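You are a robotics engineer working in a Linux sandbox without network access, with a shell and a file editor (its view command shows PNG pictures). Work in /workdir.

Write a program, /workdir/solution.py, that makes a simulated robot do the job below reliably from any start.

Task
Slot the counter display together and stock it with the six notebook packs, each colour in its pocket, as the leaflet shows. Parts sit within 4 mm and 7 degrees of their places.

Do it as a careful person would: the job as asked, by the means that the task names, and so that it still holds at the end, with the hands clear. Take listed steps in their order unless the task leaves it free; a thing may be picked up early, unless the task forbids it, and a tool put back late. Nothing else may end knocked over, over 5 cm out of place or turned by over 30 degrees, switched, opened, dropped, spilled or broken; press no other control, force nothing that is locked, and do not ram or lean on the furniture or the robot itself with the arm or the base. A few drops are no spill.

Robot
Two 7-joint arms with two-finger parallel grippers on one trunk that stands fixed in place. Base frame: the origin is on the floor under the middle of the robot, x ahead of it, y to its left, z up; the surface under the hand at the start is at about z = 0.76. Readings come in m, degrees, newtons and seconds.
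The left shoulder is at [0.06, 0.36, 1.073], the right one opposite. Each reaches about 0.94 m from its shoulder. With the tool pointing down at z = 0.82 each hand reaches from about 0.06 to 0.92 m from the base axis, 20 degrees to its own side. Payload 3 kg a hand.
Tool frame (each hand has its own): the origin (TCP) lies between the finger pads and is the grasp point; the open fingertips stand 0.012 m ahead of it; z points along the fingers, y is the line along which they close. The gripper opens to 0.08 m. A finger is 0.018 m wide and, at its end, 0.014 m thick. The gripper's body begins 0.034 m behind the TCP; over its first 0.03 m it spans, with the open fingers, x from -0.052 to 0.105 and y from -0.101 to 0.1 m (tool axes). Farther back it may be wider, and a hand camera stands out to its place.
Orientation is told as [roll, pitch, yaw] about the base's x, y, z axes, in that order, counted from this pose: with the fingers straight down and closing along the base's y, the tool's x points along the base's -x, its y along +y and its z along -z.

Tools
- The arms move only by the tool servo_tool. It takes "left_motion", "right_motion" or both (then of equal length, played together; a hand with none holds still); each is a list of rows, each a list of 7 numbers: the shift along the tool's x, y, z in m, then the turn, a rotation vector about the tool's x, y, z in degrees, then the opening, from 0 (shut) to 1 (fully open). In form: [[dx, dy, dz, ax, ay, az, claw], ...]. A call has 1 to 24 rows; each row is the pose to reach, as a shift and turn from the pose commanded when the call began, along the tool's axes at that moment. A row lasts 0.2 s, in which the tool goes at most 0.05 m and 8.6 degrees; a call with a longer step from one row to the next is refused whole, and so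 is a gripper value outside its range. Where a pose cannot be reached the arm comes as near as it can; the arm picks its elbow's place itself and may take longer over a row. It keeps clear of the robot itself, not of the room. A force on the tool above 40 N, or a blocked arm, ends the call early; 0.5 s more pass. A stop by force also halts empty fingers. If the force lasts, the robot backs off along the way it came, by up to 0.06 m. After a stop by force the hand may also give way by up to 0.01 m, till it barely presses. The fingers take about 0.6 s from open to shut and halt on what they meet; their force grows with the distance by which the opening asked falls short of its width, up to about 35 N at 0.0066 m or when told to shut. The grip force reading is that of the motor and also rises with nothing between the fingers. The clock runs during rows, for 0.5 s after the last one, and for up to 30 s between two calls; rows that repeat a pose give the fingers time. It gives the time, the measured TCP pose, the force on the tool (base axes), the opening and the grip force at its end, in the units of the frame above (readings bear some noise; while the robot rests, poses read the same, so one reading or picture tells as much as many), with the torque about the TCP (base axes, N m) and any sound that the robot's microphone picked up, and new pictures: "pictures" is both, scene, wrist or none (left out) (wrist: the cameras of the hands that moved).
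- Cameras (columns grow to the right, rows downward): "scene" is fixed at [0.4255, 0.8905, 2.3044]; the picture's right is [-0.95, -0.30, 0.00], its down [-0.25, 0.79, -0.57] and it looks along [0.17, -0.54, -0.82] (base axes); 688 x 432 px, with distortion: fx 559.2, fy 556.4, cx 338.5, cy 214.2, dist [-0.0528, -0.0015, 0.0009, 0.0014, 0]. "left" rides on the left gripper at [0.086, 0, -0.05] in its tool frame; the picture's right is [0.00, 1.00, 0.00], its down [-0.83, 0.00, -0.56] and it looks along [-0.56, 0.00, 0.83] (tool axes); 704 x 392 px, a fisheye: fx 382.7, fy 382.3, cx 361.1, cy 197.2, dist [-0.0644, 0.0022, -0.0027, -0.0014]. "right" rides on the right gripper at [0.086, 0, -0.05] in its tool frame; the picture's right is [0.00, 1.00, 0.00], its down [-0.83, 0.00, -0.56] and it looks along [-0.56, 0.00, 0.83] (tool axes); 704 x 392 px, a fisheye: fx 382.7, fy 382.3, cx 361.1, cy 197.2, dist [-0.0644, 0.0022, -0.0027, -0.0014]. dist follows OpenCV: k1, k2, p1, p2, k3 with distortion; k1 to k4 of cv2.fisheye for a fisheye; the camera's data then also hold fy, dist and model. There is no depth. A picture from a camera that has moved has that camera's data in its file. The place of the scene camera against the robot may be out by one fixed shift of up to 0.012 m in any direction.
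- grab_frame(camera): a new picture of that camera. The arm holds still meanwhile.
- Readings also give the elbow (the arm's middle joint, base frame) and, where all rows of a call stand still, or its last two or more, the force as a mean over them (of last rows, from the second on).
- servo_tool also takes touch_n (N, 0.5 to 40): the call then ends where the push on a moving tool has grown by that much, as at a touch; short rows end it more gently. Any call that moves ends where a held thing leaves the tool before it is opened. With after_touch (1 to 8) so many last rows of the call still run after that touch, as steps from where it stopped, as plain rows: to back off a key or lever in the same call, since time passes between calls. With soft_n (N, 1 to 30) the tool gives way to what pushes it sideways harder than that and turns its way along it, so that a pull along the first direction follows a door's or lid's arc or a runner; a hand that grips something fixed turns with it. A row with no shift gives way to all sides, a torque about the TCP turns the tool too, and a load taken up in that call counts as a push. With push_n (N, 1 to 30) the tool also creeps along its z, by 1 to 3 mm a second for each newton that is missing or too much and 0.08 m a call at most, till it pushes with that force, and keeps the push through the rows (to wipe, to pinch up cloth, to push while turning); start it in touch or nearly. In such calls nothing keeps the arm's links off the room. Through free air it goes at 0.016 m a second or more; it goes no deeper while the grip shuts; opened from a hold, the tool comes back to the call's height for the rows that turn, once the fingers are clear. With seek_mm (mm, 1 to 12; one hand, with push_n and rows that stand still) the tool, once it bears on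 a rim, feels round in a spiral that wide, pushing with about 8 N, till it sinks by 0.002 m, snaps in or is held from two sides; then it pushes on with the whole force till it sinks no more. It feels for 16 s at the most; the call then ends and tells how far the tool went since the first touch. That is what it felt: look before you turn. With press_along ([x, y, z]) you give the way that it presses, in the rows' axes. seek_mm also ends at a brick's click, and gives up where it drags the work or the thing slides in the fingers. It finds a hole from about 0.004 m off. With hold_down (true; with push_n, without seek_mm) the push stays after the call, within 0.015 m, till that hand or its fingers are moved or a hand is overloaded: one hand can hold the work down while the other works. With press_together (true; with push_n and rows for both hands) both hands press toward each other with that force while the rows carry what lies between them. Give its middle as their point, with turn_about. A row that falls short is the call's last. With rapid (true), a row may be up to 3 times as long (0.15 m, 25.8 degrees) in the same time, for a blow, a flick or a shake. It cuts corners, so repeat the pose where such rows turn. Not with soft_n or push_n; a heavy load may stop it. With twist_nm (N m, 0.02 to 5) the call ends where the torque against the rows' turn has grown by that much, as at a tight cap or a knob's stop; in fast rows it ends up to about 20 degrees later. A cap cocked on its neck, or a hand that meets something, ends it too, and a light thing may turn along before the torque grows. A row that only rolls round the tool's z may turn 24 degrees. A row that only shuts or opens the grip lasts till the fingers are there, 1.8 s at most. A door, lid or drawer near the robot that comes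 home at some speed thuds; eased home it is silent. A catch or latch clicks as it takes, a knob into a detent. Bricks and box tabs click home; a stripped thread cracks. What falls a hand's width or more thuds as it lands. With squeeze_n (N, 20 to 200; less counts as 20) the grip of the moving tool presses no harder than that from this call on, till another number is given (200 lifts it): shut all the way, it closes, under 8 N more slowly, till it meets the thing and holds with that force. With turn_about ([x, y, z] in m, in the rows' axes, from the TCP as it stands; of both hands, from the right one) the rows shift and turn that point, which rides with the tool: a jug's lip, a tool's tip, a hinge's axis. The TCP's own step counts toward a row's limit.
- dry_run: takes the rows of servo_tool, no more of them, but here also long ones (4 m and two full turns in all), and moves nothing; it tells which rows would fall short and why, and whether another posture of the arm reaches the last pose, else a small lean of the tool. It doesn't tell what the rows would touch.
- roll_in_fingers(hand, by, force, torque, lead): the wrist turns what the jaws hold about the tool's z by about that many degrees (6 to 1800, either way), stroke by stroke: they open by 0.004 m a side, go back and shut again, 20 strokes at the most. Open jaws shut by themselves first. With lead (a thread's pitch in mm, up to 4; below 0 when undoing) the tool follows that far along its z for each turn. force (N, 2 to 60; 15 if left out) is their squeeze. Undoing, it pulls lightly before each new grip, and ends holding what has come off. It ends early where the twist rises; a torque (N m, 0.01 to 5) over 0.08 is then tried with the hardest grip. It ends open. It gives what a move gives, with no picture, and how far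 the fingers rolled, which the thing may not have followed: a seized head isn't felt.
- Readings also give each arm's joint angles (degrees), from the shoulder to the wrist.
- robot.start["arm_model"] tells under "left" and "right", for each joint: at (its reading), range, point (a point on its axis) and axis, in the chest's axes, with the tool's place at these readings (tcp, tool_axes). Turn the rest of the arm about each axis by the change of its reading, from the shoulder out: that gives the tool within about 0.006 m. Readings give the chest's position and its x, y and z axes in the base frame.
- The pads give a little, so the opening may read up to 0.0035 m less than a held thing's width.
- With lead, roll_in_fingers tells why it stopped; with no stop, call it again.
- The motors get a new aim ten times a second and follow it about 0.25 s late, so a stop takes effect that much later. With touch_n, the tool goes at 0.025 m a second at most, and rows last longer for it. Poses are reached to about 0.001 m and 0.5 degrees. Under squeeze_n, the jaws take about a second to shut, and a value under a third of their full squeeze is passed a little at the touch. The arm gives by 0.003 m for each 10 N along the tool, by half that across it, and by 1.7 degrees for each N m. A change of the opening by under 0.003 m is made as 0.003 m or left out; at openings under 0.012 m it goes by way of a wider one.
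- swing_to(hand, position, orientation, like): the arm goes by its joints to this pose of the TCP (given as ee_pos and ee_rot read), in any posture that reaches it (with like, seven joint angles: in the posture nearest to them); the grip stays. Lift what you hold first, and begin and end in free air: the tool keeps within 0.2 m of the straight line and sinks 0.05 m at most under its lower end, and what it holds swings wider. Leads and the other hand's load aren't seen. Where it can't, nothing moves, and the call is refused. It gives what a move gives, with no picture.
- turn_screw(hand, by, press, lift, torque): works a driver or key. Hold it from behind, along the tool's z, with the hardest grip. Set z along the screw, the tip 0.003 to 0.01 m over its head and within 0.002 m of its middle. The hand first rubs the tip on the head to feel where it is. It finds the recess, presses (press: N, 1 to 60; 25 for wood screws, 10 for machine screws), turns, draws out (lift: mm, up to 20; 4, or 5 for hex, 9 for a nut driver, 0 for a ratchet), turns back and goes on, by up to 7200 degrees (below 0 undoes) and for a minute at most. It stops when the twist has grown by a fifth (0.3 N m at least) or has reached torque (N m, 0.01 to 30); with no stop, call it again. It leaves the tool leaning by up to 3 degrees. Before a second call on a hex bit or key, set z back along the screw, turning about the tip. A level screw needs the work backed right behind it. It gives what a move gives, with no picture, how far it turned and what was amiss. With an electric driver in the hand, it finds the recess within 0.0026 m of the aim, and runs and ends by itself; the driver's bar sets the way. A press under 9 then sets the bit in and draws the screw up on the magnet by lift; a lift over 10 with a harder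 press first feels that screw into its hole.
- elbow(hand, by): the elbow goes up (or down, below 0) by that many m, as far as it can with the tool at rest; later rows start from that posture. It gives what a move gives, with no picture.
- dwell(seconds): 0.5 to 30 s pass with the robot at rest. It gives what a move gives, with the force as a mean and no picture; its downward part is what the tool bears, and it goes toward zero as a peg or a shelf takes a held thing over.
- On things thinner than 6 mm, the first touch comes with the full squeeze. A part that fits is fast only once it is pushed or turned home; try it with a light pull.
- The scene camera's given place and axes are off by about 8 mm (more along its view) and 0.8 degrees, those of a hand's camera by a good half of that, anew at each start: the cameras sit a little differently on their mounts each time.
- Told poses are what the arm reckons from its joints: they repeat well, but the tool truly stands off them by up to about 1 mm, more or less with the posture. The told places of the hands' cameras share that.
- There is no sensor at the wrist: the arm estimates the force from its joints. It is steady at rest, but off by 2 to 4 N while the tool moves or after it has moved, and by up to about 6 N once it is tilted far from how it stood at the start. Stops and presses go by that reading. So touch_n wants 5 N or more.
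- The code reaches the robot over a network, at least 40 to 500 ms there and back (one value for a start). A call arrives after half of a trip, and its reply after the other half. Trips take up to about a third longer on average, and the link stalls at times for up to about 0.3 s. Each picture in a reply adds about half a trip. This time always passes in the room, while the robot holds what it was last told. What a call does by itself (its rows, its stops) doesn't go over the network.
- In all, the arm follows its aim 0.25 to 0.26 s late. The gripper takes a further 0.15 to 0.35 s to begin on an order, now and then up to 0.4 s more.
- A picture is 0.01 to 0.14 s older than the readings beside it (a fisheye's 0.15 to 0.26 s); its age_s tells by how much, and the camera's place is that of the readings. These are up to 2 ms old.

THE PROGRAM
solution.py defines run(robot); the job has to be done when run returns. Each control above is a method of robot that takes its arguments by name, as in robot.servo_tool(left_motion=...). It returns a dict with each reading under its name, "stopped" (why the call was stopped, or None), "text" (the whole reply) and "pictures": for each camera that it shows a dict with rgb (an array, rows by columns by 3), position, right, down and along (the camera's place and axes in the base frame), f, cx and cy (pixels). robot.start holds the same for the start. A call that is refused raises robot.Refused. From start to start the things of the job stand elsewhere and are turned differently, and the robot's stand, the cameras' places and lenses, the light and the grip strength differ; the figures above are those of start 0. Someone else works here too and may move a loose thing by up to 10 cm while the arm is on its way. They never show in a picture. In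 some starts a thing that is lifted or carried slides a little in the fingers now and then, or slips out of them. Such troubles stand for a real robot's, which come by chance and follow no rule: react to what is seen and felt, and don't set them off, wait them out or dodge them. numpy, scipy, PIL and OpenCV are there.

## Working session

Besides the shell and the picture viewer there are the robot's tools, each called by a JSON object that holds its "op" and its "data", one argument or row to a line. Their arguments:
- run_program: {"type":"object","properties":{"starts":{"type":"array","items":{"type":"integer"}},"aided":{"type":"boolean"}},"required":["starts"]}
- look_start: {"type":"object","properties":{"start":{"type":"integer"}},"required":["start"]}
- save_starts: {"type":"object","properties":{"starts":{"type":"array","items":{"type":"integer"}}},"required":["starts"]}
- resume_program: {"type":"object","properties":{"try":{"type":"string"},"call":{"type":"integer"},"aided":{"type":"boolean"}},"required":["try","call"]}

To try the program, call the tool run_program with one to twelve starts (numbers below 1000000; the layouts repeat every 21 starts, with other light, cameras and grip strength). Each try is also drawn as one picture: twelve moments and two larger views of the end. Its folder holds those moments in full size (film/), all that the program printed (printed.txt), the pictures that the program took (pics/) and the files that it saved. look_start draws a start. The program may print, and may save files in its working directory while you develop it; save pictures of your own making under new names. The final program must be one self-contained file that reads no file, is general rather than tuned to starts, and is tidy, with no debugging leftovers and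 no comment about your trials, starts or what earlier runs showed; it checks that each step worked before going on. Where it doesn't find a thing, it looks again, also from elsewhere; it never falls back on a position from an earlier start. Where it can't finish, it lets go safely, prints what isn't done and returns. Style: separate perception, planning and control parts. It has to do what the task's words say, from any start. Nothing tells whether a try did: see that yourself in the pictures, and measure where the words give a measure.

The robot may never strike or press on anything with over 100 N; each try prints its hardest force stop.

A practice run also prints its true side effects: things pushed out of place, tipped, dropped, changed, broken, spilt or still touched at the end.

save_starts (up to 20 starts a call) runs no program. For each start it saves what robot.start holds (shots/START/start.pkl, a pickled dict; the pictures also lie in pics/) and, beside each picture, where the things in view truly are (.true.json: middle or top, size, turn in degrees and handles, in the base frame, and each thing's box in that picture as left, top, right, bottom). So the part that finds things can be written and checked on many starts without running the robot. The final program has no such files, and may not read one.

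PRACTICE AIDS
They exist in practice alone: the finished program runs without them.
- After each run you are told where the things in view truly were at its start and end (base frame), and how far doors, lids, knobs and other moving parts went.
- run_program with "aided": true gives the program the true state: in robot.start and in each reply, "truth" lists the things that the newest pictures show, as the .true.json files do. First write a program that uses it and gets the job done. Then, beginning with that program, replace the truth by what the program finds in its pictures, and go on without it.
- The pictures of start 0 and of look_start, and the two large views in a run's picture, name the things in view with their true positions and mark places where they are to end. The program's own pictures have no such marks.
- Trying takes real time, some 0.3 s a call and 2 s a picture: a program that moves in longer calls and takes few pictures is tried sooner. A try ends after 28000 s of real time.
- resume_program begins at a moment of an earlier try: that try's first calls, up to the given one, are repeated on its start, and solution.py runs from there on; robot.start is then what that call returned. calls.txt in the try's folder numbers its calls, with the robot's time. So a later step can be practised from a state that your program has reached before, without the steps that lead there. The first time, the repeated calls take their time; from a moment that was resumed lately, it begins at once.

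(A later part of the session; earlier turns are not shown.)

```bash
cd /workdir && cat src/b_perception.py
```

```text
# ======================================================================================
# PERCEPTION
# ======================================================================================

WORK_AREA = ((0.33, 1.08), (-0.68, 0.68))

# How a thing on the table is first spotted: a colour, the heights at which it shows, its blur,
# where on the thing it is, the thing's possible turns, and how far off the spot may be.
ANY_TURN, HALF_TURN, FACING = range(0, 360, 30), range(0, 180, 30), range(-150, -29, 30)
CLUES = {
    "plinth": ("wood", [0.026], 0.045, (0, 0), ANY_TURN, 0.045),
    "board rack": ("navy", [0.09, 0.12], 0.025, (0, 0.06), FACING, 0.06),
    "pack rack": ("cover", [0.1, 0.13], 0.05, (0, 0), FACING, 0.07),
    "post stand": ("wood", [0.15, 0.18, 0.21, 0.24], 0.004, (0.04, 0), ANY_TURN, 0.025),
    "low riser": ("wood", [0.025], 0.012, (0, 0), HALF_TURN, 0.03),
    "tall riser": ("wood", [0.045], 0.012, (0, 0), HALF_TURN, 0.03),
}


def spread_out(image, blur):
    size = 2 * int(blur) + 1
    return cv2.GaussianBlur(cv2.dilate(image, np.ones((size, size))), (0, 0), blur * 0.7)


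def direction_bins(normals):
    """Which of a view's edge maps goes with each direction across an edge."""
    return np.rint(np.arctan2(normals[..., 1], normals[..., 0]) * (View.BINS / np.pi)).astype(np.int32) % View.BINS


class View:
    """One picture of a hand's fisheye camera, with that camera's place."""

    BINS = 8

    def __init__(self, picture, hand, mount, tools, openings):
        self.hand, self.rgb = hand, np.asarray(picture["rgb"])
        axes = np.array([picture["right"], picture["down"], picture["along"]], float).T
        self.told = np.eye(4)
        self.told[:3, :3] = Rotation.from_matrix(axes).as_matrix()
        self.told[:3, 3] = picture["position"]
        self.pose = self.told @ mount
        self.focus = np.array([picture["f"], picture.get("fy", picture["f"])], np.float32)
        self.centre = np.array([picture["cx"], picture["cy"]], np.float32)
        self.dist = [float(k) for k in picture["dist"][:4]]
        self.limit = np.array(self.rgb.shape[1::-1]) - 1
        self.hands = [body for h in HANDS for body in hand_bodies(tools[h], openings[h])
                      if h != hand or body.kind == "fingers"]
        self.image = np.sqrt(cv2.GaussianBlur(self.rgb.astype(np.float32), (0, 0), 0.7) + 12) * 20
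        self.maps = {}

    def project(self, points):
        return self.project_local(apply(inverse(self.pose), points))

    def project_local(self, local):
        radius = np.hypot(local[..., 0], local[..., 1]) + 1e-9
        angle = np.minimum(np.arctan2(radius, local[..., 2]), 1.4)
        a, (k1, k2, k3, k4) = angle * angle, self.dist
        scale = angle * (1 + a * (k1 + a * (k2 + a * (k3 + a * k4)))) / radius
        return local[..., :2] * scale[..., None] * self.focus + self.centre

    def shows(self, pixels, border=5):
        inside = np.all((pixels >= border) & (pixels <= self.limit - border), axis=-1)
        return inside & (np.linalg.norm(pixels - self.centre, axis=-1) < 0.97 * self.focus[0])

    def read(self, image, pixels, *layer):
        """The image's values at the nearest pixels. Maps of bytes stand for values from 0 to 1."""
        at = np.clip(pixels + 0.5, 0, self.limit).astype(np.int32)
        values = image[(*layer, at[..., 1], at[..., 0])]
        return values * np.float32(1 / 255) if image.dtype == np.uint8 else values

    def chroma(self):
        if "chroma" not in self.maps:
            smooth = cv2.GaussianBlur(self.rgb.astype(np.float32), (0, 0), 1.0) + 2
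            sample = smooth[::6, ::6].reshape(-1, 3)
            tint = np.abs(sample / sample.mean(1, keepdims=True) - 1).max(1)
            grey = sample[(tint < 0.13) & (sample[:, 1] > 70)]
            white = np.median(grey, 0) if len(grey) > 100 else np.array([175.0, 180.0, 172.0])
            red, green, blue = cv2.split(smooth / white.astype(np.float32))
            total = red + green + blue
            self.maps["chroma"] = ((red - green) / total, (blue - green) / total, total / 3)
        return self.maps["chroma"]

    def colour_map(self, colour, blur=0.0):
        """How much each pixel has that colour, from 0 to 1."""
        if (colour, blur) not in self.maps:
            if blur:
                result = cv2.GaussianBlur(self.colour_map(colour), (0, 0), blur)
            else:
                a, b, light = self.chroma()
                if colour == "cover":
                    result = np.max([self.colour_map(c) for row in POCKETS for c in row], axis=0)
                else:
                    a0, b0 = COLOURS[colour]
                    width = 0.045 + 0.2 * np.hypot(a0, b0)
                    result = 1 / (1 + (((a - a0) ** 2 + (b - b0) ** 2) / np.float32(width ** 2)) ** 3)
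                    floor = {"white": 0.3, "wood": 0.12}.get(colour, 0.04)
                    result = (255 * result * np.clip(light / floor - 0.5, 0, 1)).astype(np.uint8)
                result[[0, -1]], result[:, [0, -1]] = 0, 0
            self.maps[colour, blur] = result
        return self.maps[colour, blur]

    def edge_maps(self, blur=0.0):
        """For each direction across an edge, how much of such an edge each pixel shows."""
        if ("edges", blur) not in self.maps:
            if blur:
                result = [spread_out(layer, blur) for layer in self.edge_maps()]
            else:
                gx, gy = (cv2.Sobel(self.image, cv2.CV_32F, *d, scale=0.125) for d in ((1, 0), (0, 1)))
                xx, xy, yy = (cv2.GaussianBlur((p * q).sum(2), (0, 0), 0.7)
                              for p, q in ((gx, gx), (gx, gy), (gy, gy)))
                result = []
                for angle in np.arange(self.BINS) * 2 * np.pi / self.BINS:
                    across = (xx - yy) * np.float32(np.cos(angle)) + xy * np.float32(2 * np.sin(angle))
                    across = np.sqrt(np.maximum(across - 0.4 * (xx + yy), 0))
                    result.append((255 * across / (across + 5)).astype(np.uint8))
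            result = np.array(result)
            result[:, [0, -1]], result[:, :, [0, -1]] = 0, 0
            self.maps["edges", blur] = result
        return self.maps["edges", blur]


def free_share(eye, points, body, margin):
    """How much of the way from the eye to each point is free of the body, grown by the margin."""
    to_local = inverse(body.pose)
    start = apply(to_local, eye)
    ray = apply(to_local, points) - start
    ray = 1 / np.where(np.abs(ray) < 1e-9, 1e-9, ray)

    def entry(lows, highs, rays):
        one, two = (lows - margin - start) * rays[:, None], (highs + margin - start) * rays[:, None]
        enter, leave = np.minimum(one, two).max(2), np.maximum(one, two).min(2)
        return np.where((enter < leave) & (enter < 1) & (leave > 0), enter, 1).min(1)

    lows, highs = body.shape.lows, body.shape.highs
    shares = entry(lows.min(0)[None], highs.max(0)[None], ray)
    crossing = shares < 1
    if len(lows) > 1 and crossing.any():
        shares[crossing] = entry(lows, highs, ray[crossing])
    return shares


def hidden(eye, points, body, margin):
    return free_share(eye, points, body, margin) < 1


def in_sight(view, points, others, own=None):
    keep = view.shows(view.project(points))
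    for body in [*view.hands, *others]:
        if keep.any():
            margin = -0.0003 if body is own else 0.002 if body in view.hands else 0.0007
            keep[keep] = ~hidden(view.pose[:3, 3], points[keep], body, margin)
    return keep


class Outline:
    """The points on a body's edges that a view should show."""

    def __init__(self, view, body, scene, most=400):
        self.view, self.body = view, body
        edges = body.shape.edges
        eye = apply(inverse(body.pose), view.pose[:3, 3])
        facing = np.einsum("nkj,nj->nk", edges[:, (2, 4)], eye - edges[:, 0]) > 0
        edges, facing = edges[facing.any(1)], facing[facing.any(1)]
        keep = in_sight(view, apply(body.pose, edges[:, 0]), {*scene, body}, body)
        edges, facing = edges[keep], facing[keep]
        pixels, along, *across = (view.project(apply(body.pose, edges[:, 0] + offset)) for offset in
                                  (0, edges[:, 1] * 1e-3, edges[:, 3] * 0.1, edges[:, 5] * 0.1))
        normals = unit(along - pixels)[:, ::-1] * (1, -1)
        breadth = np.stack([((p - pixels) * normals).sum(1) * 10 for p in across], 1)
        rim = ~facing.all(1)
        inward = np.where(facing[:, 0], breadth[:, 0], breadth[:, 1])
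        normals[inward > 0] *= -1
        keep = (rim | (np.abs(breadth).min(1) > 3.5)) & (np.linalg.norm(along - pixels, axis=1) > 0.25)
        keep = np.flatnonzero(keep)
        if len(keep) > most:
            keep = keep[np.linspace(0, len(keep) - 1, most).astype(int)]
        self.local, self.directions = edges[keep, 0], edges[keep, 1]
        self.normals, self.rim = normals[keep], rim[keep]

    def __len__(self):
        return len(self.local)

    @property
    def points(self):
        return apply(self.body.pose, self.local)

    def match(self, reach):
        """Looks across the edge for it: the pixels found, and how clear each is."""
        view, normals = self.view, self.normals
        pixels = view.project(self.points)
        offsets = np.arange(-reach - 1, reach + 1.01, 0.5)
        line = pixels[:, None] + offsets[:, None] * normals[:, None]
        profile = 0
        for side in (-1.5, 0, 1.5):
            at = (line + side * normals[:, None, ::-1] * (1, -1)).astype(np.float32)
            profile = profile + cv2.remap(view.image, at[..., 0], at[..., 1], cv2.INTER_CUBIC,
                                          borderMode=cv2.BORDER_REPLICATE) / 3
        slope = np.linalg.norm(profile[:, 2:] - profile[:, :-2], axis=2)
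        before, at, after = slope[:, :-2], slope[:, 1:-1], slope[:, 2:]
        offsets, line = offsets[2:-2], line[:, 2:-2]
        merit = np.where((at >= before) & (at > after), at / (at + 10), 0)
        merit = merit * np.exp(-(offsets / reach) ** 2)
        if self.body.colour != "white":
            colour, out = view.colour_map(self.body.colour), 2 * normals[:, None]
            contrast = view.read(colour, line - out) - view.read(colour, line + out)
            merit = merit * np.where(self.rim[:, None], 1 + 0.8 * contrast, 1)
        pick = np.arange(len(self)), merit.argmax(1)
        bend = np.minimum(before[pick] - 2 * at[pick] + after[pick], -1e-6)
        offset = offsets[pick[1]] + np.clip(0.25 * (before[pick] - after[pick]) / bend, -0.5, 0.5)
        clear = np.where(merit[pick] > 0, np.clip((at[pick] - 2.5) / 7, 0, 1), 0)
        return pixels + offset[:, None] * normals, clear

    def edginess(self, pixels, blur=0.0):
        """How much of an edge that runs the expected way the picture shows at those pixels."""
        return self.view.read(self.view.edge_maps(blur), pixels, direction_bins(self.normals))

    def borne_out(self):
        found, _ = self.match(2.5)
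        miss = np.linalg.norm(found - self.view.project(self.points), axis=1)
        return (miss < 1.3) & (self.edginess(found) > 0.25)


def outlines(views, bodies, scene, most=400):
    found = (Outline(view, body, scene, most) for view in views for body in bodies)
    return [outline for outline in found if len(outline)]


def support(views, bodies, scene):
    """The share of the expected edge points that the pictures bear out."""
    good = total = 0
    for outline in outlines(views, bodies, scene):
        good, total = good + outline.borne_out().sum(), total + len(outline)
    return good / (total + 5)


def search(views, bodies, scene, frame, spans, budget=4000, finest=1.5):
    """Moves the bodies as one, within +-spans along and about the frame's axes, to where
    edges and colours fit best. Returns the score of that fit."""
    lines = outlines(views, bodies, scene, max(30, 240 // len(bodies)))
    if sum(map(len, lines)) < 10:
        return 0.0
    spans, to_frame = np.asarray(spans, float), inverse(frame)
    axes = np.flatnonzero(spans)

    def pixels_of(line, steps):
        to_camera = (inverse(line.view.pose) @ frame @ step_pose(steps) @ to_frame).astype(np.float32)
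        local = line.points.astype(np.float32) @ to_camera[:, :3, :3].transpose(0, 2, 1)
        return line.view.project_local(local + to_camera[:, None, :3, 3])

    def score(steps, grain):
        total, blur = np.zeros(len(steps)), grain / 2 if grain > 2 else 0.0
        for line in lines:
            view, pixels = line.view, pixels_of(line, steps)
            total += line.edginess(pixels, blur).sum(1)
            if line.body.colour != "white" or line.body.kind == "pack":
                name = "cover" if line.body.kind == "pack" else line.body.colour
                colour, out = view.colour_map(name, blur), max(2, 0.7 * grain) * line.normals[line.rim]
                inside = view.read(colour, pixels[:, line.rim] - out)
                outside = view.read(colour, pixels[:, line.rim] + out)
                total += (inside - 0.7 * outside).sum(1) * (0.3 if name == "cover" else 0.8)
        return total / (sum(map(len, lines)) + 15)

    probe = np.vstack([np.zeros(6), np.diag(spans * 0.01)[axes]])
    moved = np.concatenate([((p[1:] - p[0]) * line.normals).sum(2) for line in lines
                            for p in [pixels_of(line, probe)]], axis=1)
    range_px = np.percentile(np.abs(moved), 85, axis=1) * 100
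    grain = finest
    while np.prod(2 * np.ceil(range_px / grain) + 1) > budget:
        grain *= 2
    counts = np.maximum(np.ceil(range_px / grain), 1).astype(int)
    stride = spans[axes] / counts

    def grid(ranges):
        steps = np.zeros((int(np.prod([len(r) for r in ranges])), 6))
        steps[:, axes] = np.array(list(itertools.product(*ranges))) * stride
        return steps

    steps = grid([range(-n, n + 1) for n in counts])
    while True:
        scores = score(steps, grain)
        best = np.argsort(-scores)[:24]
        if grain <= finest:
            break
        grain, stride = grain / 2, stride / 2
        steps = (steps[best, None] + grid([(-1, 0, 1)] * len(axes))).reshape(-1, 6)
        steps = np.unique(steps.round(7), axis=0)
    move_bodies(bodies, frame @ step_pose(steps[best[0]]) @ to_frame)
    return float(scores[best[0]])


class Freedom:
    """Six unknowns of a fit: bodies move together in a frame, or views each in their own.
    The spread says how far along and about each axis they are expected to move."""

    def __init__(self, members, spread, frame=None):
        self.members, self.frame, self.moved = list(members), frame, np.zeros(6)
        self.spread = np.maximum(np.asarray(spread, float), [1e-6] * 3 + [1e-4] * 3)

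    def slopes(self, line, points, gradient):
        """How the points' distances across their edges change with the six unknowns."""
        if line.body in self.members:
            frame, sign = self.frame, 1
        elif line.view in self.members:
            frame, sign = line.view.pose, -1
        else:
            return np.zeros((len(points), 6))
        turning = np.cross(points - frame[:3, 3], gradient) * np.pi / 180
        return sign * np.hstack([gradient @ frame[:3, :3], turning @ frame[:3, :3]])

    def move(self, step):
        self.moved += step
        if self.frame is None:
            for view in self.members:
                view.pose = view.pose @ step_pose(step)
        else:
            move_bodies(self.members, self.frame @ step_pose(step) @ inverse(self.frame))
            self.frame = rigid(self.frame @ step_pose(step))


def refine(views, bodies, scene, freedoms, reaches=(4, 2.5, 2)):
    """Robust least squares on the distances between expected and seen edges.
    Returns the spread that is left in each freedom's unknowns."""
    spread = np.concatenate([freedom.spread for freedom in freedoms])
    normal = np.eye(len(spread))
    for reach in reaches:
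        lines = outlines(views, bodies, scene)
        matches = [line.match(reach) for line in lines]
        for _ in range(3):
            normal = np.eye(len(spread))
            pull = -np.concatenate([freedom.moved for freedom in freedoms]) / spread
            for line, (found, clear) in zip(lines, matches):
                points = line.points
                pixels = line.view.project(points + np.vstack([np.zeros(3), np.eye(3) * 1e-5])[:, None])
                gradient = ((pixels[1:] - pixels[0]) * line.normals).sum(2).T * 1e5
                miss = ((found - pixels[0]) * line.normals).sum(1)
                slopes = np.hstack([f.slopes(line, points, gradient) for f in freedoms]) * spread
                weight = clear / (1 + (miss / (0.3 * reach)) ** 2)
                normal += slopes.T @ (slopes * weight[:, None])
                pull += slopes.T @ (weight * miss)
            step = np.linalg.solve(normal, pull) * spread
            for freedom, part in zip(freedoms, step.reshape(-1, 6)):
                freedom.move(part)
    return (np.sqrt(np.diag(np.linalg.inv(normal))) * spread).reshape(-1, 6)


def fit_near(views, part, beside, scene, frame, spans, freedoms):
    """Refines a part, with the bodies beside it, from where it should be and from the best place
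    within the spans. The second has to fit clearly better. Returns the support of the chosen fit."""
    movable = [part, *beside, *views]
    start, fits = [thing.pose for thing in movable], []
    for searching in (False, True):
        for thing, place in zip(movable, start):
            thing.pose = place
        if searching:
            search(views, [part], scene, frame, spans, budget=2500)
        refine(views, [part, *beside], scene, freedoms())
        fits.append((support(views, [part], scene) + 0.06 * (not searching), [thing.pose for thing in movable]))
    fit, places = max(fits, key=lambda result: result[0])
    for thing, place in zip(movable, places):
        thing.pose = place
    return fit


def on_table(bodies, shift=0.02, turn=10.0):
    """The freedom of bodies that stand on the table with the first of them."""
    return Freedom(bodies, [shift, shift, 0, 0, 0, turn], pose(bodies[0].middle))


def unsteady(views, shift=0.0005, turn=0.1):
    """The freedoms of cameras that truly stand a little off their told places."""
    return [Freedom([view], [shift] * 3 + [turn] * 3) for view in views]


def colour_peaks(views, colour, heights, blur, scene, most):
    """Places on the table over which the views show that colour at those heights."""
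    cell = 0.005
    x, y = np.meshgrid(np.arange(*WORK_AREA[0], cell), np.arange(*WORK_AREA[1], cell), indexing="ij")
    total, count = np.zeros(x.size), np.zeros(x.size)
    for view, height in itertools.product(views, heights):
        points = np.stack([x.ravel(), y.ravel(), np.full(x.size, TABLE_Z + height)], -1)
        seen = in_sight(view, points, [])
        shown = seen * view.read(view.colour_map(colour), view.project(points))
        lit = np.flatnonzero(shown > 0.1)
        beyond = view.pose[:3, 3] + 1.5 * unit(points[lit] - view.pose[:3, 3])
        for body in scene:
            explained = lit[hidden(view.pose[:3, 3], beyond, body, 0.004)]
            seen[explained], shown[explained] = False, 0
        total, count = total + shown, count + seen
    level = total / np.maximum(count, 0.5 + len(heights) / 2)
    level = cv2.GaussianBlur(level.reshape(x.shape), (0, 0), blur / cell)
    peaks = []
    while len(peaks) < most and level.max() > 0.12:
        at = np.unravel_index(level.argmax(), level.shape)
        peaks.append(np.array([x[at], y[at], TABLE_Z]))
        level[np.hypot(x - x[at], y - y[at]) < 0.02 + 2 * blur] = 0
    return peaks


def hunt(views, bodies, scene, starts, shift, turn):
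    """Tries the first body, with the others on it, near each start pose and leaves it at the best."""
    def search_from(start, spans, **options):
        place_bodies(bodies, start)
        return search(views, bodies, [*scene, *bodies], start, spans, **options), bodies[0].pose

    found = [search_from(start, [shift, shift, 0, 0, 0, turn], budget=600, finest=5.0) for start in starts]
    found.sort(key=lambda result: -result[0])
    found = [search_from(start, [0.01, 0.01, 0, 0, 0, 5], budget=600) for _, start in found[:5]]
    if not found:
        return 0.0
    score, best = max(found, key=lambda result: result[0])
    place_bodies(bodies, best)
    refine(views, bodies, [*scene, *bodies], [on_table(bodies), *unsteady(views, 0.001, 0.2)])
    return score


def find(views, bodies, scene):
    """Looks for a thing that stands on the table, with what it holds, by its colour and then by
    its edges. Tells how well it fits."""
    colour, heights, blur, offset, yaws, shift = CLUES[bodies[0].kind]
    peaks = colour_peaks(views, colour, heights, blur, scene, 3)
    starts = [pose(peak, yaw) @ pose(-np.array([*offset, 0])) for peak in peaks for yaw in yaws]
    return hunt(views, bodies, scene, starts, shift, 15)


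def find_loose(views, kinds, scene):
    """The best fitting loose thing of one of these kinds that is not yet part of the scene."""
    found = [(find(views, [body], scene), body) for body in (Body(kind, np.eye(4)) for kind in sorted(kinds))]
    found = [(score, body) for score, body in found if support(views, [body], scene) > 0.55]
    return max(found, key=lambda result: result[0])[1] if found else None


def pack_colours(views, packs, scene):
    """The colour of each pack's front cover; each colour is given once."""
    names = [name for row in POCKETS for name in row]
    cover = np.array([[x, -0.0152, z] for x in np.linspace(-0.03, 0.035, 9) for z in np.linspace(0.05, 0.138, 12)])
    misfit = np.ones((len(packs), len(names)))
    for row, pack in enumerate(packs):
        points, tints = apply(pack.pose, cover), []
        for view in views:
            pixels = view.project(points[in_sight(view, points, scene, pack)])
            tints.extend(np.transpose([view.read(channel, pixels) for channel in view.chroma()[:2]]))
        if tints:
            misfit[row] = np.linalg.norm(np.median(tints, 0) - [COLOURS[name] for name in names], axis=1)
    _, columns = linear_sum_assignment(misfit ** 2)
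    return [names[column] for column in columns]
```

```bash
cd /workdir && cat src/bb_search.py src/bc_table.py
```

```text
# ---- A part that has fallen may lie in any pose. Straight edges that the known things do not
# explain are matched between views, and the part's own edges are laid along them.

FALLEN_FIT = 0.62


class Sketch:
    """The unexplained straight edges of a view, as a pinhole camera in its place would draw them."""

    FOCUS, SIZE, COARSE = 380.0, np.array([920, 480]), 4

    def __init__(self, view, scene, colours):
        self.pose, self.eye = view.pose, view.pose[:3, 3]
        rays = self.rays(np.moveaxis(np.mgrid[:self.SIZE[0], :self.SIZE[1]], 0, -1).swapaxes(0, 1))
        pixels = view.project_local(rays).astype(np.float32)
        image, colour = (cv2.remap(source, pixels[..., 0], pixels[..., 1], cv2.INTER_LINEAR, borderMode=cv2.BORDER_REPLICATE)
                         for source in (view.image, np.max([view.colour_map(name) for name in colours], axis=0)))
        self.colour = cv2.dilate(colour, np.ones((7, 7)))
        coarse = np.s_[self.COARSE // 2::self.COARSE, self.COARSE // 2::self.COARSE]
        self.depth = self.depth_of(rays[coarse], [*scene, TABLE], 0.0)
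        self.depth[~view.shows(pixels[coarse]) | (self.depth_of(rays[coarse], view.hands, 0.003) < 1)] = 0
        self.depth = np.where(self.depth > 0, cv2.dilate(self.depth, np.ones((3, 3))), 0)
        self.depth[[0, -1]], self.depth[:, [0, -1]] = 0, 0
        known = self.draw(np.concatenate([np.zeros((0, 2, 2)), *(
            self.strokes(outline) for outline in outlines([view], scene, scene, 2000))]), 0.9)
        known = np.array([cv2.dilate(layer, np.ones((5, 5))) for layer in known])
        segments = self.detect(image)
        points = segments[:, :1] + np.linspace(0.05, 0.95, 10)[:, None] * np.diff(segments, axis=1)
        fresh = ~self.look_up(known, points, self.bins_of(segments)[:, None]).astype(bool) & (self.depth_at(points) > 0)
        self.segments = segments[fresh.mean(1) > 0.35]
        edges = np.array([spread_out(layer, 2.5) for layer in self.draw(self.segments, 0.75)])
        self.edges = np.array([cv2.subtract(layer, cv2.subtract(cv2.blur(layer, (41, 41)), 45)) for layer in edges])

    def rays(self, pixels):
        flat = (pixels - self.SIZE / 2) / self.FOCUS
        return np.concatenate([flat, np.ones_like(flat[..., :1])], -1).astype(np.float32)

    def pixels(self, local):
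        return local[..., :2] * (np.float32(self.FOCUS) / np.maximum(local[..., 2:], 0.01)) + np.float32(self.SIZE / 2)

    def depth_of(self, rays, bodies, margin):
        ends = apply(self.pose, rays.reshape(-1, 3))
        shares = np.min([free_share(self.eye, ends, body, margin) for body in bodies], axis=0)
        return shares.reshape(rays.shape[:2]).astype(np.float32)

    def look_up(self, image, pixels, *layer):
        at = np.clip(pixels + 0.5, 0, np.array(image.shape[:-3:-1], np.float32) - 1).astype(np.int32)
        return image[(*layer, at[..., 1], at[..., 0])]

    def depth_at(self, pixels):
        return self.look_up(self.depth, pixels / self.COARSE - 0.5)

    def strokes(self, outline):
        """An outline's points as short segments."""
        half = outline.directions @ outline.body.pose[:3, :3].T * Shape.SPACING / 2
        return self.pixels(apply(inverse(self.pose), np.stack([outline.points - half, outline.points + half], 1)))

    @staticmethod
    def bins_of(segments):
        return direction_bins((segments[:, 1] - segments[:, 0])[:, ::-1] * (1, -1))

    def draw(self, segments, spread):
        """Edge maps that show the segments, each in the layers near to its direction."""
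        along = segments[:, 1] - segments[:, 0]
        turns = np.arctan2(-along[:, 0], along[:, 1]) * View.BINS / np.pi
        layers = np.zeros((View.BINS, *self.SIZE[::-1]), np.uint8)
        for index, layer in enumerate(layers):
            chosen = segments[np.abs(wrap(turns - index, View.BINS)) < spread]
            cv2.polylines(layer, list(np.rint(chosen).astype(np.int32)), False, 255)
        return layers

    @staticmethod
    def detect(image):
        """The straight edges of brightness and of colour, the longest first."""
        red, green, blue = cv2.split(image)
        detector = cv2.createLineSegmentDetector(cv2.LSD_REFINE_STD, 0.8, 0.6, 0.8)
        found = [detector.detect(np.clip(channel, 0, 255).astype(np.uint8))[0]
                 for channel in ((red + green + blue) / 3 - 70, 128 + (red - blue) / 2, 128 + (red - green) / 2)]
        segments = np.concatenate([np.zeros((0, 1, 4)), *(part for part in found if part is not None)]).reshape(-1, 2, 2)
        lengths = np.linalg.norm(segments[:, 1] - segments[:, 0], axis=1)
        return segments[np.argsort(-lengths)[:np.sum(lengths > 11)]]

    def evidence(self, local, directions):
        """For points on edges, in the camera's frame: how well each is drawn, and whether it is in sight."""
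        pixels = self.pixels(local)
        normals = local[..., (1, 2)] * directions[..., (2, 0)] - local[..., (2, 0)] * directions[..., (1, 2)]
        drawn = self.look_up(self.edges, pixels, direction_bins(normals)) * np.float32(1 / 255)
        return drawn, (local[..., 2] > 0.05) & (local[..., 2] < self.depth_at(pixels) + 0.006)

    def score(self, edges, poses):
        """For each pose of a shape, how well its edge points are drawn, less the wrong colour beside them."""
        to_camera = (inverse(self.pose) @ poses).astype(np.float32)
        turns, shifts, edges = to_camera[:, :3, :3], to_camera[:, None, :3, 3], edges.astype(np.float32)
        eyes = -(shifts @ turns)[:, 0]
        first, second = (eyes @ edges[:, k].T > (edges[:, k] * edges[:, 0]).sum(1) for k in (2, 4))
        turns = turns.transpose(0, 2, 1)
        drawn, seen = self.evidence(edges[:, 0] @ turns + shifts, edges[:, 1] @ turns)
        inside = edges[:, 0] + edges[:, 3] * np.minimum(0.5, 0.01 / np.linalg.norm(edges[:, 3], axis=1))[:, None]
        wrong = 1 - self.look_up(self.colour, self.pixels(inside @ turns + shifts)) * np.float32(1 / 255)
        return (seen * ((first | second) * (drawn - 0.25) - 0.6 * first * wrong)).mean(1)


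def edges_in_space(sketches, near, most):
    """The straight edges that several sketches agree on, each as its two ends, the clearest first."""
    planes = []
    for sketch in sketches:
        rays = sketch.rays(sketch.segments[:250]) @ sketch.pose[:3, :3].T
        planes.append((sketch.eye, rays, unit(np.cross(rays[:, 0], rays[:, 1]))))
    lines = []
    for (eye_a, rays_a, normals_a), (eye_b, rays_b, normals_b) in itertools.combinations(planes, 2):
        a, b = np.nonzero(np.abs(normals_a @ normals_b.T) < np.cos(np.radians(8)))
        ends = [eye + rays * ((normals @ (other - eye))[:, None, None] / (rays @ normals[..., None] + 1e-12))
                for eye, other, rays, normals in ((eye_a, eye_b, rays_a[a], normals_b[b]),
                                                  (eye_b, eye_a, rays_b[b], normals_a[a]))]
        along = unit(np.cross(normals_a[a], normals_b[b]))
        spans = np.sort([(end @ along[..., None])[..., 0] for end in ends], axis=2)
        shared = np.stack([spans[..., 0].max(0), spans[..., 1].min(0)], 1)
        ends = ends[0][:, :1] + (shared - (ends[0][:, 0] * along).sum(1, keepdims=True))[..., None] * along[:, None]
        length = shared[:, 1] - shared[:, 0]
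        inside = (np.linalg.norm((ends - near)[..., :2], axis=2) < 0.4) & (np.abs(ends[..., 2] - TABLE_Z - 0.165) < 0.17)
        lines.append(ends[inside.all(1) & (length > 0.015) & (length > 0.25 * np.ptp(spans, axis=(0, 2)))])
    lines = np.concatenate(lines)
    points = lines[:, :1] + np.linspace(0.05, 0.95, 8)[:, None] * np.diff(lines, axis=1)
    votes = 0
    for sketch in sketches:
        drawn, seen = sketch.evidence(apply(inverse(sketch.pose), points), np.diff(lines, axis=1) @ sketch.pose[:3, :3])
        votes = votes + ((drawn - 0.25) * seen).mean(1)
    lines = lines[np.argsort(-np.maximum(votes - 0.8, 0) * np.sqrt(np.linalg.norm(lines[:, 1] - lines[:, 0], axis=1)))]
    return distinct_lines(lines, most)


def distinct_lines(lines, most):
    """The first of the lines, leaving out those that run along an earlier one."""
    chosen = []
    while len(lines) and len(chosen) < most:
        chosen.append(lines[0])
        off = np.linalg.norm(np.cross(lines - lines[0, 0], unit(lines[0, 1] - lines[0, 0])), axis=2)
        lines = lines[off.max(1) > 0.0045]
    return chosen


def line_frame(line):
    """A frame in the middle of a line, with its x along it; and the line's length."""
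    start, end = line
    frame = pose((start + end) / 2)
    frame[:3, :3] = Rotation.align_vectors([unit(end - start)], [EX])[0].as_matrix()
    return frame, np.linalg.norm(end - start)


def poses_along(shape, line):
    """The poses in which one of the shape's long edges runs along the line, clear of the table."""
    frame, length = line_frame(line)
    own = np.array(sorted(shape.lines, key=lambda ends: -np.linalg.norm(ends[1] - ends[0])))
    corners, poses = np.c_[shape.corners, np.ones(len(shape.corners))], [np.zeros((0, 4, 4))]
    for edge, own_length in map(line_frame, distinct_lines(own, 8)):
        if own_length > max(length - 0.03, 0.04):
            radius = np.linalg.norm(apply(inverse(edge), shape.corners)[:, 1:], axis=1).max()
            slack = abs(own_length - length) / 2 + 0.004
            slides, rolls = np.meshgrid(np.linspace(-slack, slack, int(slack / 0.004) + 2),
                                        np.linspace(0, 360, int(radius / 0.0013) + 4, endpoint=False))
            steps = step_pose(np.c_[slides.ravel(), np.zeros((slides.size, 2)), rolls.ravel(), np.zeros((slides.size, 2))])
            poses += [frame @ steps @ pose(yaw=yaw) @ inverse(edge) for yaw in (0, 180)]
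    poses = np.concatenate(poses)
    return poses[(poses[:, 2] @ corners.T).min(1) > TABLE_Z - 0.006]


def distinct_poses(shape, poses, scores, most):
    """The best poses, leaving out those that are close to a better one."""
    poses, chosen = poses[np.argsort(-scores)], []
    corners = np.c_[shape.corners, np.ones(len(shape.corners))].T
    while len(poses) and len(chosen) < most:
        chosen.append(poses[0])
        poses = poses[np.abs((poses - poses[0]) @ corners).max((1, 2)) > 0.008]
    return chosen


def likely_poses(sketches, shape, near, most):
    """The poses of the shape that the sketches bear out best."""
    def scores(poses, points):
        edges = shape.edges[np.linspace(0, len(shape.edges) - 1, points).astype(int)]
        return np.concatenate([sum(sketch.score(edges, poses[i:i + 2000]) for sketch in sketches)
                               for i in range(0, len(poses), 2000)])

    def polish(place):
        middle, sway = pose(shape.middle), np.r_[[0.003] * 3, np.degrees(0.006 / np.hypot(*shape.size[[[1, 2, 0], [2, 0, 1]]]))]
        for scale in (1.5, 1, 0.7, 0.4):
            steps = np.vstack([np.zeros(6), scale * sway * random.normal(size=(100, 6)) * (random.random((100, 6)) < 0.5)])
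            poses = place @ middle @ step_pose(steps) @ inverse(middle)
            place = poses[scores(poses, 90).argmax()]
        return place

    random, found = np.random.default_rng(0), []
    for line in edges_in_space(sketches, near, 16):
        poses = poses_along(shape, line)
        if len(poses):
            best = poses[np.argsort(-scores(poses, 28))[:150]]
            found += distinct_poses(shape, best, scores(best, 120), 2)
    for count in (12, most):
        if found:
            poses = np.array([place @ turn for place in found for turn in half_turns(shape)])
            found = [polish(place) for place in distinct_poses(shape, poses, scores(poses, 150), 2 * count)]
            found = distinct_poses(shape, np.array(found), scores(np.array(found), 200), count)
    return found


def colours_of(part):
    if part.kind == "pack":
        return "white", part.name.split()[0]
    return (part.colour, "red") if part.kind in PRINTED else (part.colour,)


def print_shown(views, part, scene):
    """How much redder the part is where its front bears red words than on the rest of its faces."""
    levels = []
    for view in views:
        front = apply(inverse(part.pose), view.pose[:3, 3])[1] < 0
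        face = [[x, (-1 if front else 1) * 0.0021, z * part.shape.size[2]]
                for x in np.linspace(-0.1, 0.1, 40) for z in np.linspace(0.4, 0.65, 6)]
        points = apply(part.pose, face)
        seen = in_sight(view, points, scene, part)
        words = front & (np.array(face)[seen, 0] > PRINTED[part.kind])
        levels.extend(np.where(words, 1, -1) * view.read(view.colour_map("red"), view.project(points[seen])))
    return np.sum(levels) / (len(levels) + 20)


def right_way_round(views, part, scene, last):
    """Of the poses in which the part has the same outline, the one that its print and its last
    pose speak for. A riser has no top or front of its own."""
    place, merits = part.pose, []
    options = [place @ turn for turn in same_outline(part.shape)]
    for part.pose in options:
        along = 2 if part.kind == "post" else 0
        merit = part.pose[:3, along] @ last[:3, along] + (4 if "riser" in part.kind else 0.1) * part.pose[2, 2]
        merits.append(merit + (30 * print_shown(views, part, scene) if part.kind in PRINTED else 0))
    return options[int(np.argmax(merits))]


def find_fallen(views, part, scene, near):
    """Looks for a part in any pose, near that point or in one of its homes. Tells whether it was found."""
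    sketches, fits, last = [Sketch(view, scene, colours_of(part)) for view in views], [], part.pose
    middle, body = pose(part.shape.middle), [Body(part.kind, np.eye(4))]
    for part.pose in [*part.homes, *likely_poses(sketches, part.shape, near, 8)]:
        refine(views, [part], scene, [Freedom([part], [0.004] * 3 + [4] * 3, part.pose @ middle)], (5, 3, 2))
        drawn = sum(sketch.score(part.shape.edges, part.pose[None])[0] for sketch in sketches) / len(views)
        room, fit = clearance(body, part.pose, [*scene, TABLE])[0], support(views, [part], scene)
        fits.append((fit + drawn - 50 * max(0, abs(room) - 0.0025), part.pose))
    merit, part.pose = max(fits, key=lambda result: result[0], default=(0, last))
    part.pose = right_way_round(views, part, scene, last) if merit >= FALLEN_FIT else last
    return merit >= FALLEN_FIT


# ---- What the pictures have shown so far

GOOD_FIT = 0.5


class Table:
    """What stands where. A group is a thing on the table, followed by the parts that it holds."""

    def __init__(self):
        self.mounts = {hand: np.eye(4) for hand in HANDS}
        self.display = loaded("plinth")
        self.racks = [loaded("board rack", BOARD_RACK), loaded("pack rack", PACK_RACK),
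                      loaded("post stand", POST_STAND)]
        self.loose, self.lost = [], []

    @property
    def groups(self):
        return [self.display, *self.racks, *self.loose]

    @property
    def racked(self):
        return [body for rack in self.racks for body in rack]

    def scene(self, without=()):
        return [body for group in self.groups for body in group if body not in without]

    def group_of(self, body):
        return next(group for group in self.groups if body in group)

    def remove(self, body):
        self.group_of(body).remove(body)
        self.loose = [group for group in self.loose if group]

    def lose(self, part):
        if part in self.scene():
            self.remove(part)
        if part not in self.lost:
            self.lost.append(part)

    def read(self, views):
        """Finds the whole kit. Returns the name of something that it could not find, if any."""
        scene = []
        for group in [self.display, *self.racks]:
            find(views, group, scene)
            scene += group
            if support(views, group, scene) < 0.7 * GOOD_FIT:
                return group[0].kind
        self.loose = []
        self.calibrate(views, self.groups)
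        wanted = ["low riser", "tall riser"] * 2
        while wanted:
            riser = find_loose(views, set(wanted), self.scene())
            if riser is None:
                return wanted[0]
            wanted.remove(riser.kind)
            self.loose.append([riser])
        self.calibrate(views, self.groups)
        packs = self.racks[1][1:]
        for pack, colour in zip(packs, pack_colours(views, packs, self.scene())):
            pack.name = f"{colour} pack"
        return None

    def calibrate(self, views, groups):
        """Finds how each camera truly sits on its hand, from its views of things of known shape."""
        mounts = {hand: Freedom([view for view in views if view.hand == hand], [0.003, 0.003, 0.008] + [0.4] * 3)
                  for hand in HANDS}
        for view in views:
            view.pose = view.told @ self.mounts[view.hand]
        refine(views, [body for group in groups for body in group], self.scene(),
               [*mounts.values(), *map(on_table, groups), *unsteady(views)], (6, 4, 2.5, 2))
        for hand, freedom in mounts.items():
            self.mounts[hand] = self.mounts[hand] @ step_pose(freedom.moved)

    def confirm(self, views, group, span=0.012, held=()):
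        """Looks for a group near where it was. Tells whether it is there."""
        flat, scene = laid_flat(group[0]), [*self.scene(), *held]
        before = group[0].pose if flat is None else flat
        place_bodies(group, before)
        search(views, group, scene, pose(group[0].middle), [span, span, 0, 0, 0, 300 * span], budget=1500)
        freedom = on_table(group) if flat is not None else Freedom(group, [0.003, 0.003, 0.001, 1, 1, 3], pose(group[0].middle))
        refine(views, group, scene, [freedom, *unsteady(views)])
        if support(views, group, scene) >= GOOD_FIT:
            return True
        place_bodies(group, before)
        return False

    def find_again(self, views, group):
        """Looks far and wide for a rack or the display, when it is no longer where it was."""
        before, others = group[0].pose, self.scene(without=group)
        starts = [before @ pose((x, y, 0), yaw) for x, y, yaw in
                  itertools.product((-0.08, 0, 0.08), (-0.08, 0, 0.08), (-30, 0, 30))]
        for look in (lambda: hunt(views, group, others, starts, 0.04, 15), lambda: find(views, group, others)):
            look()
            if support(views, group, self.scene()) >= GOOD_FIT:
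                return True
            place_bodies(group, before)
        return False

    def find_lost(self, views, part, near):
        """Looks for a lost part in any pose, once the things round it are made sure of."""
        for group in self.groups:
            if np.linalg.norm((group[0].middle - near)[:2]) < 0.3:
                self.confirm(views, group, 0.006)
        if not find_fallen(views, part, self.scene(), near):
            return False
        part.snags = []
        self.lost.remove(part)
        self.loose.append([part])
        return True

    def measure_part(self, views, part, spread, spans):
        """Fits one part on its own, beside the group that it stands in."""
        fit = fit_near(views, part, [], self.scene(), part.pose, spans, lambda: [Freedom([part], spread, part.pose)])
        return fit >= 0.8 * GOOD_FIT

    def measure_racked(self, views, part):
        return self.measure_part(views, part, [0.001, 0.0007, 0, 1, 0, 0.5], (0.004, 0, 0, 4.5, 0, 0))

    def measure_fitted(self, views, part):
        return self.measure_part(views, part, [0.002, 0.001, 0.0005, 1, 0.5, 0.5], (0.003, 0.002, 0, 0, 0, 0))

    def measure_held(self, views, part, tool):
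        """Fits a held part and the display at once; the first view is that of the holding hand.
        A post shows too little of its ends to tell how high it is held."""
        frame, ends = pose(tool[:3, 3] - part.pose[:3, 3]) @ part.pose, part.kind != "post"
        fit = fit_near(views, part, self.display, [*self.scene(), part], frame,
                       [0.012 * ends, 0.002, 0.028 * ends, 0, 12, 0],
                       lambda: [Freedom([part], [0.001 + 0.002 * ends, 0.001, 0.003 * ends, 0.4, 3, 0.4], frame),
                                Freedom(self.display, [0.002, 0.002, 0.001, 0.15, 0.15, 0.5], self.display[0].pose),
                                *unsteady(views[1:], 0.001, 0.3)])
        return fit >= 0.8 * GOOD_FIT

    def measure_offered(self, views, part, tool):
        """Fits a part that one hand offers to the other; it may have slid between the pads."""
        fit = fit_near(views, part, [], [*self.scene(), part], tool, [0.015, 0, 0.02, 0, 12, 0],
                       lambda: [Freedom([part], [0.003, 0.001, 0.003, 1, 3, 1], tool), *unsteady(views[1:], 0.001, 0.3)])
        return fit >= 0.8 * GOOD_FIT

    def sits(self, part, place):
        """Whether the part is in that place on the plinth."""
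        middle = pose(part.shape.middle)
        gaps = (gap_between(self.display[0].pose @ place @ turn @ middle, part.pose @ middle) for turn in turns_of(part))
        return any(distance < 0.006 and angle < 6 for distance, angle in gaps)
```

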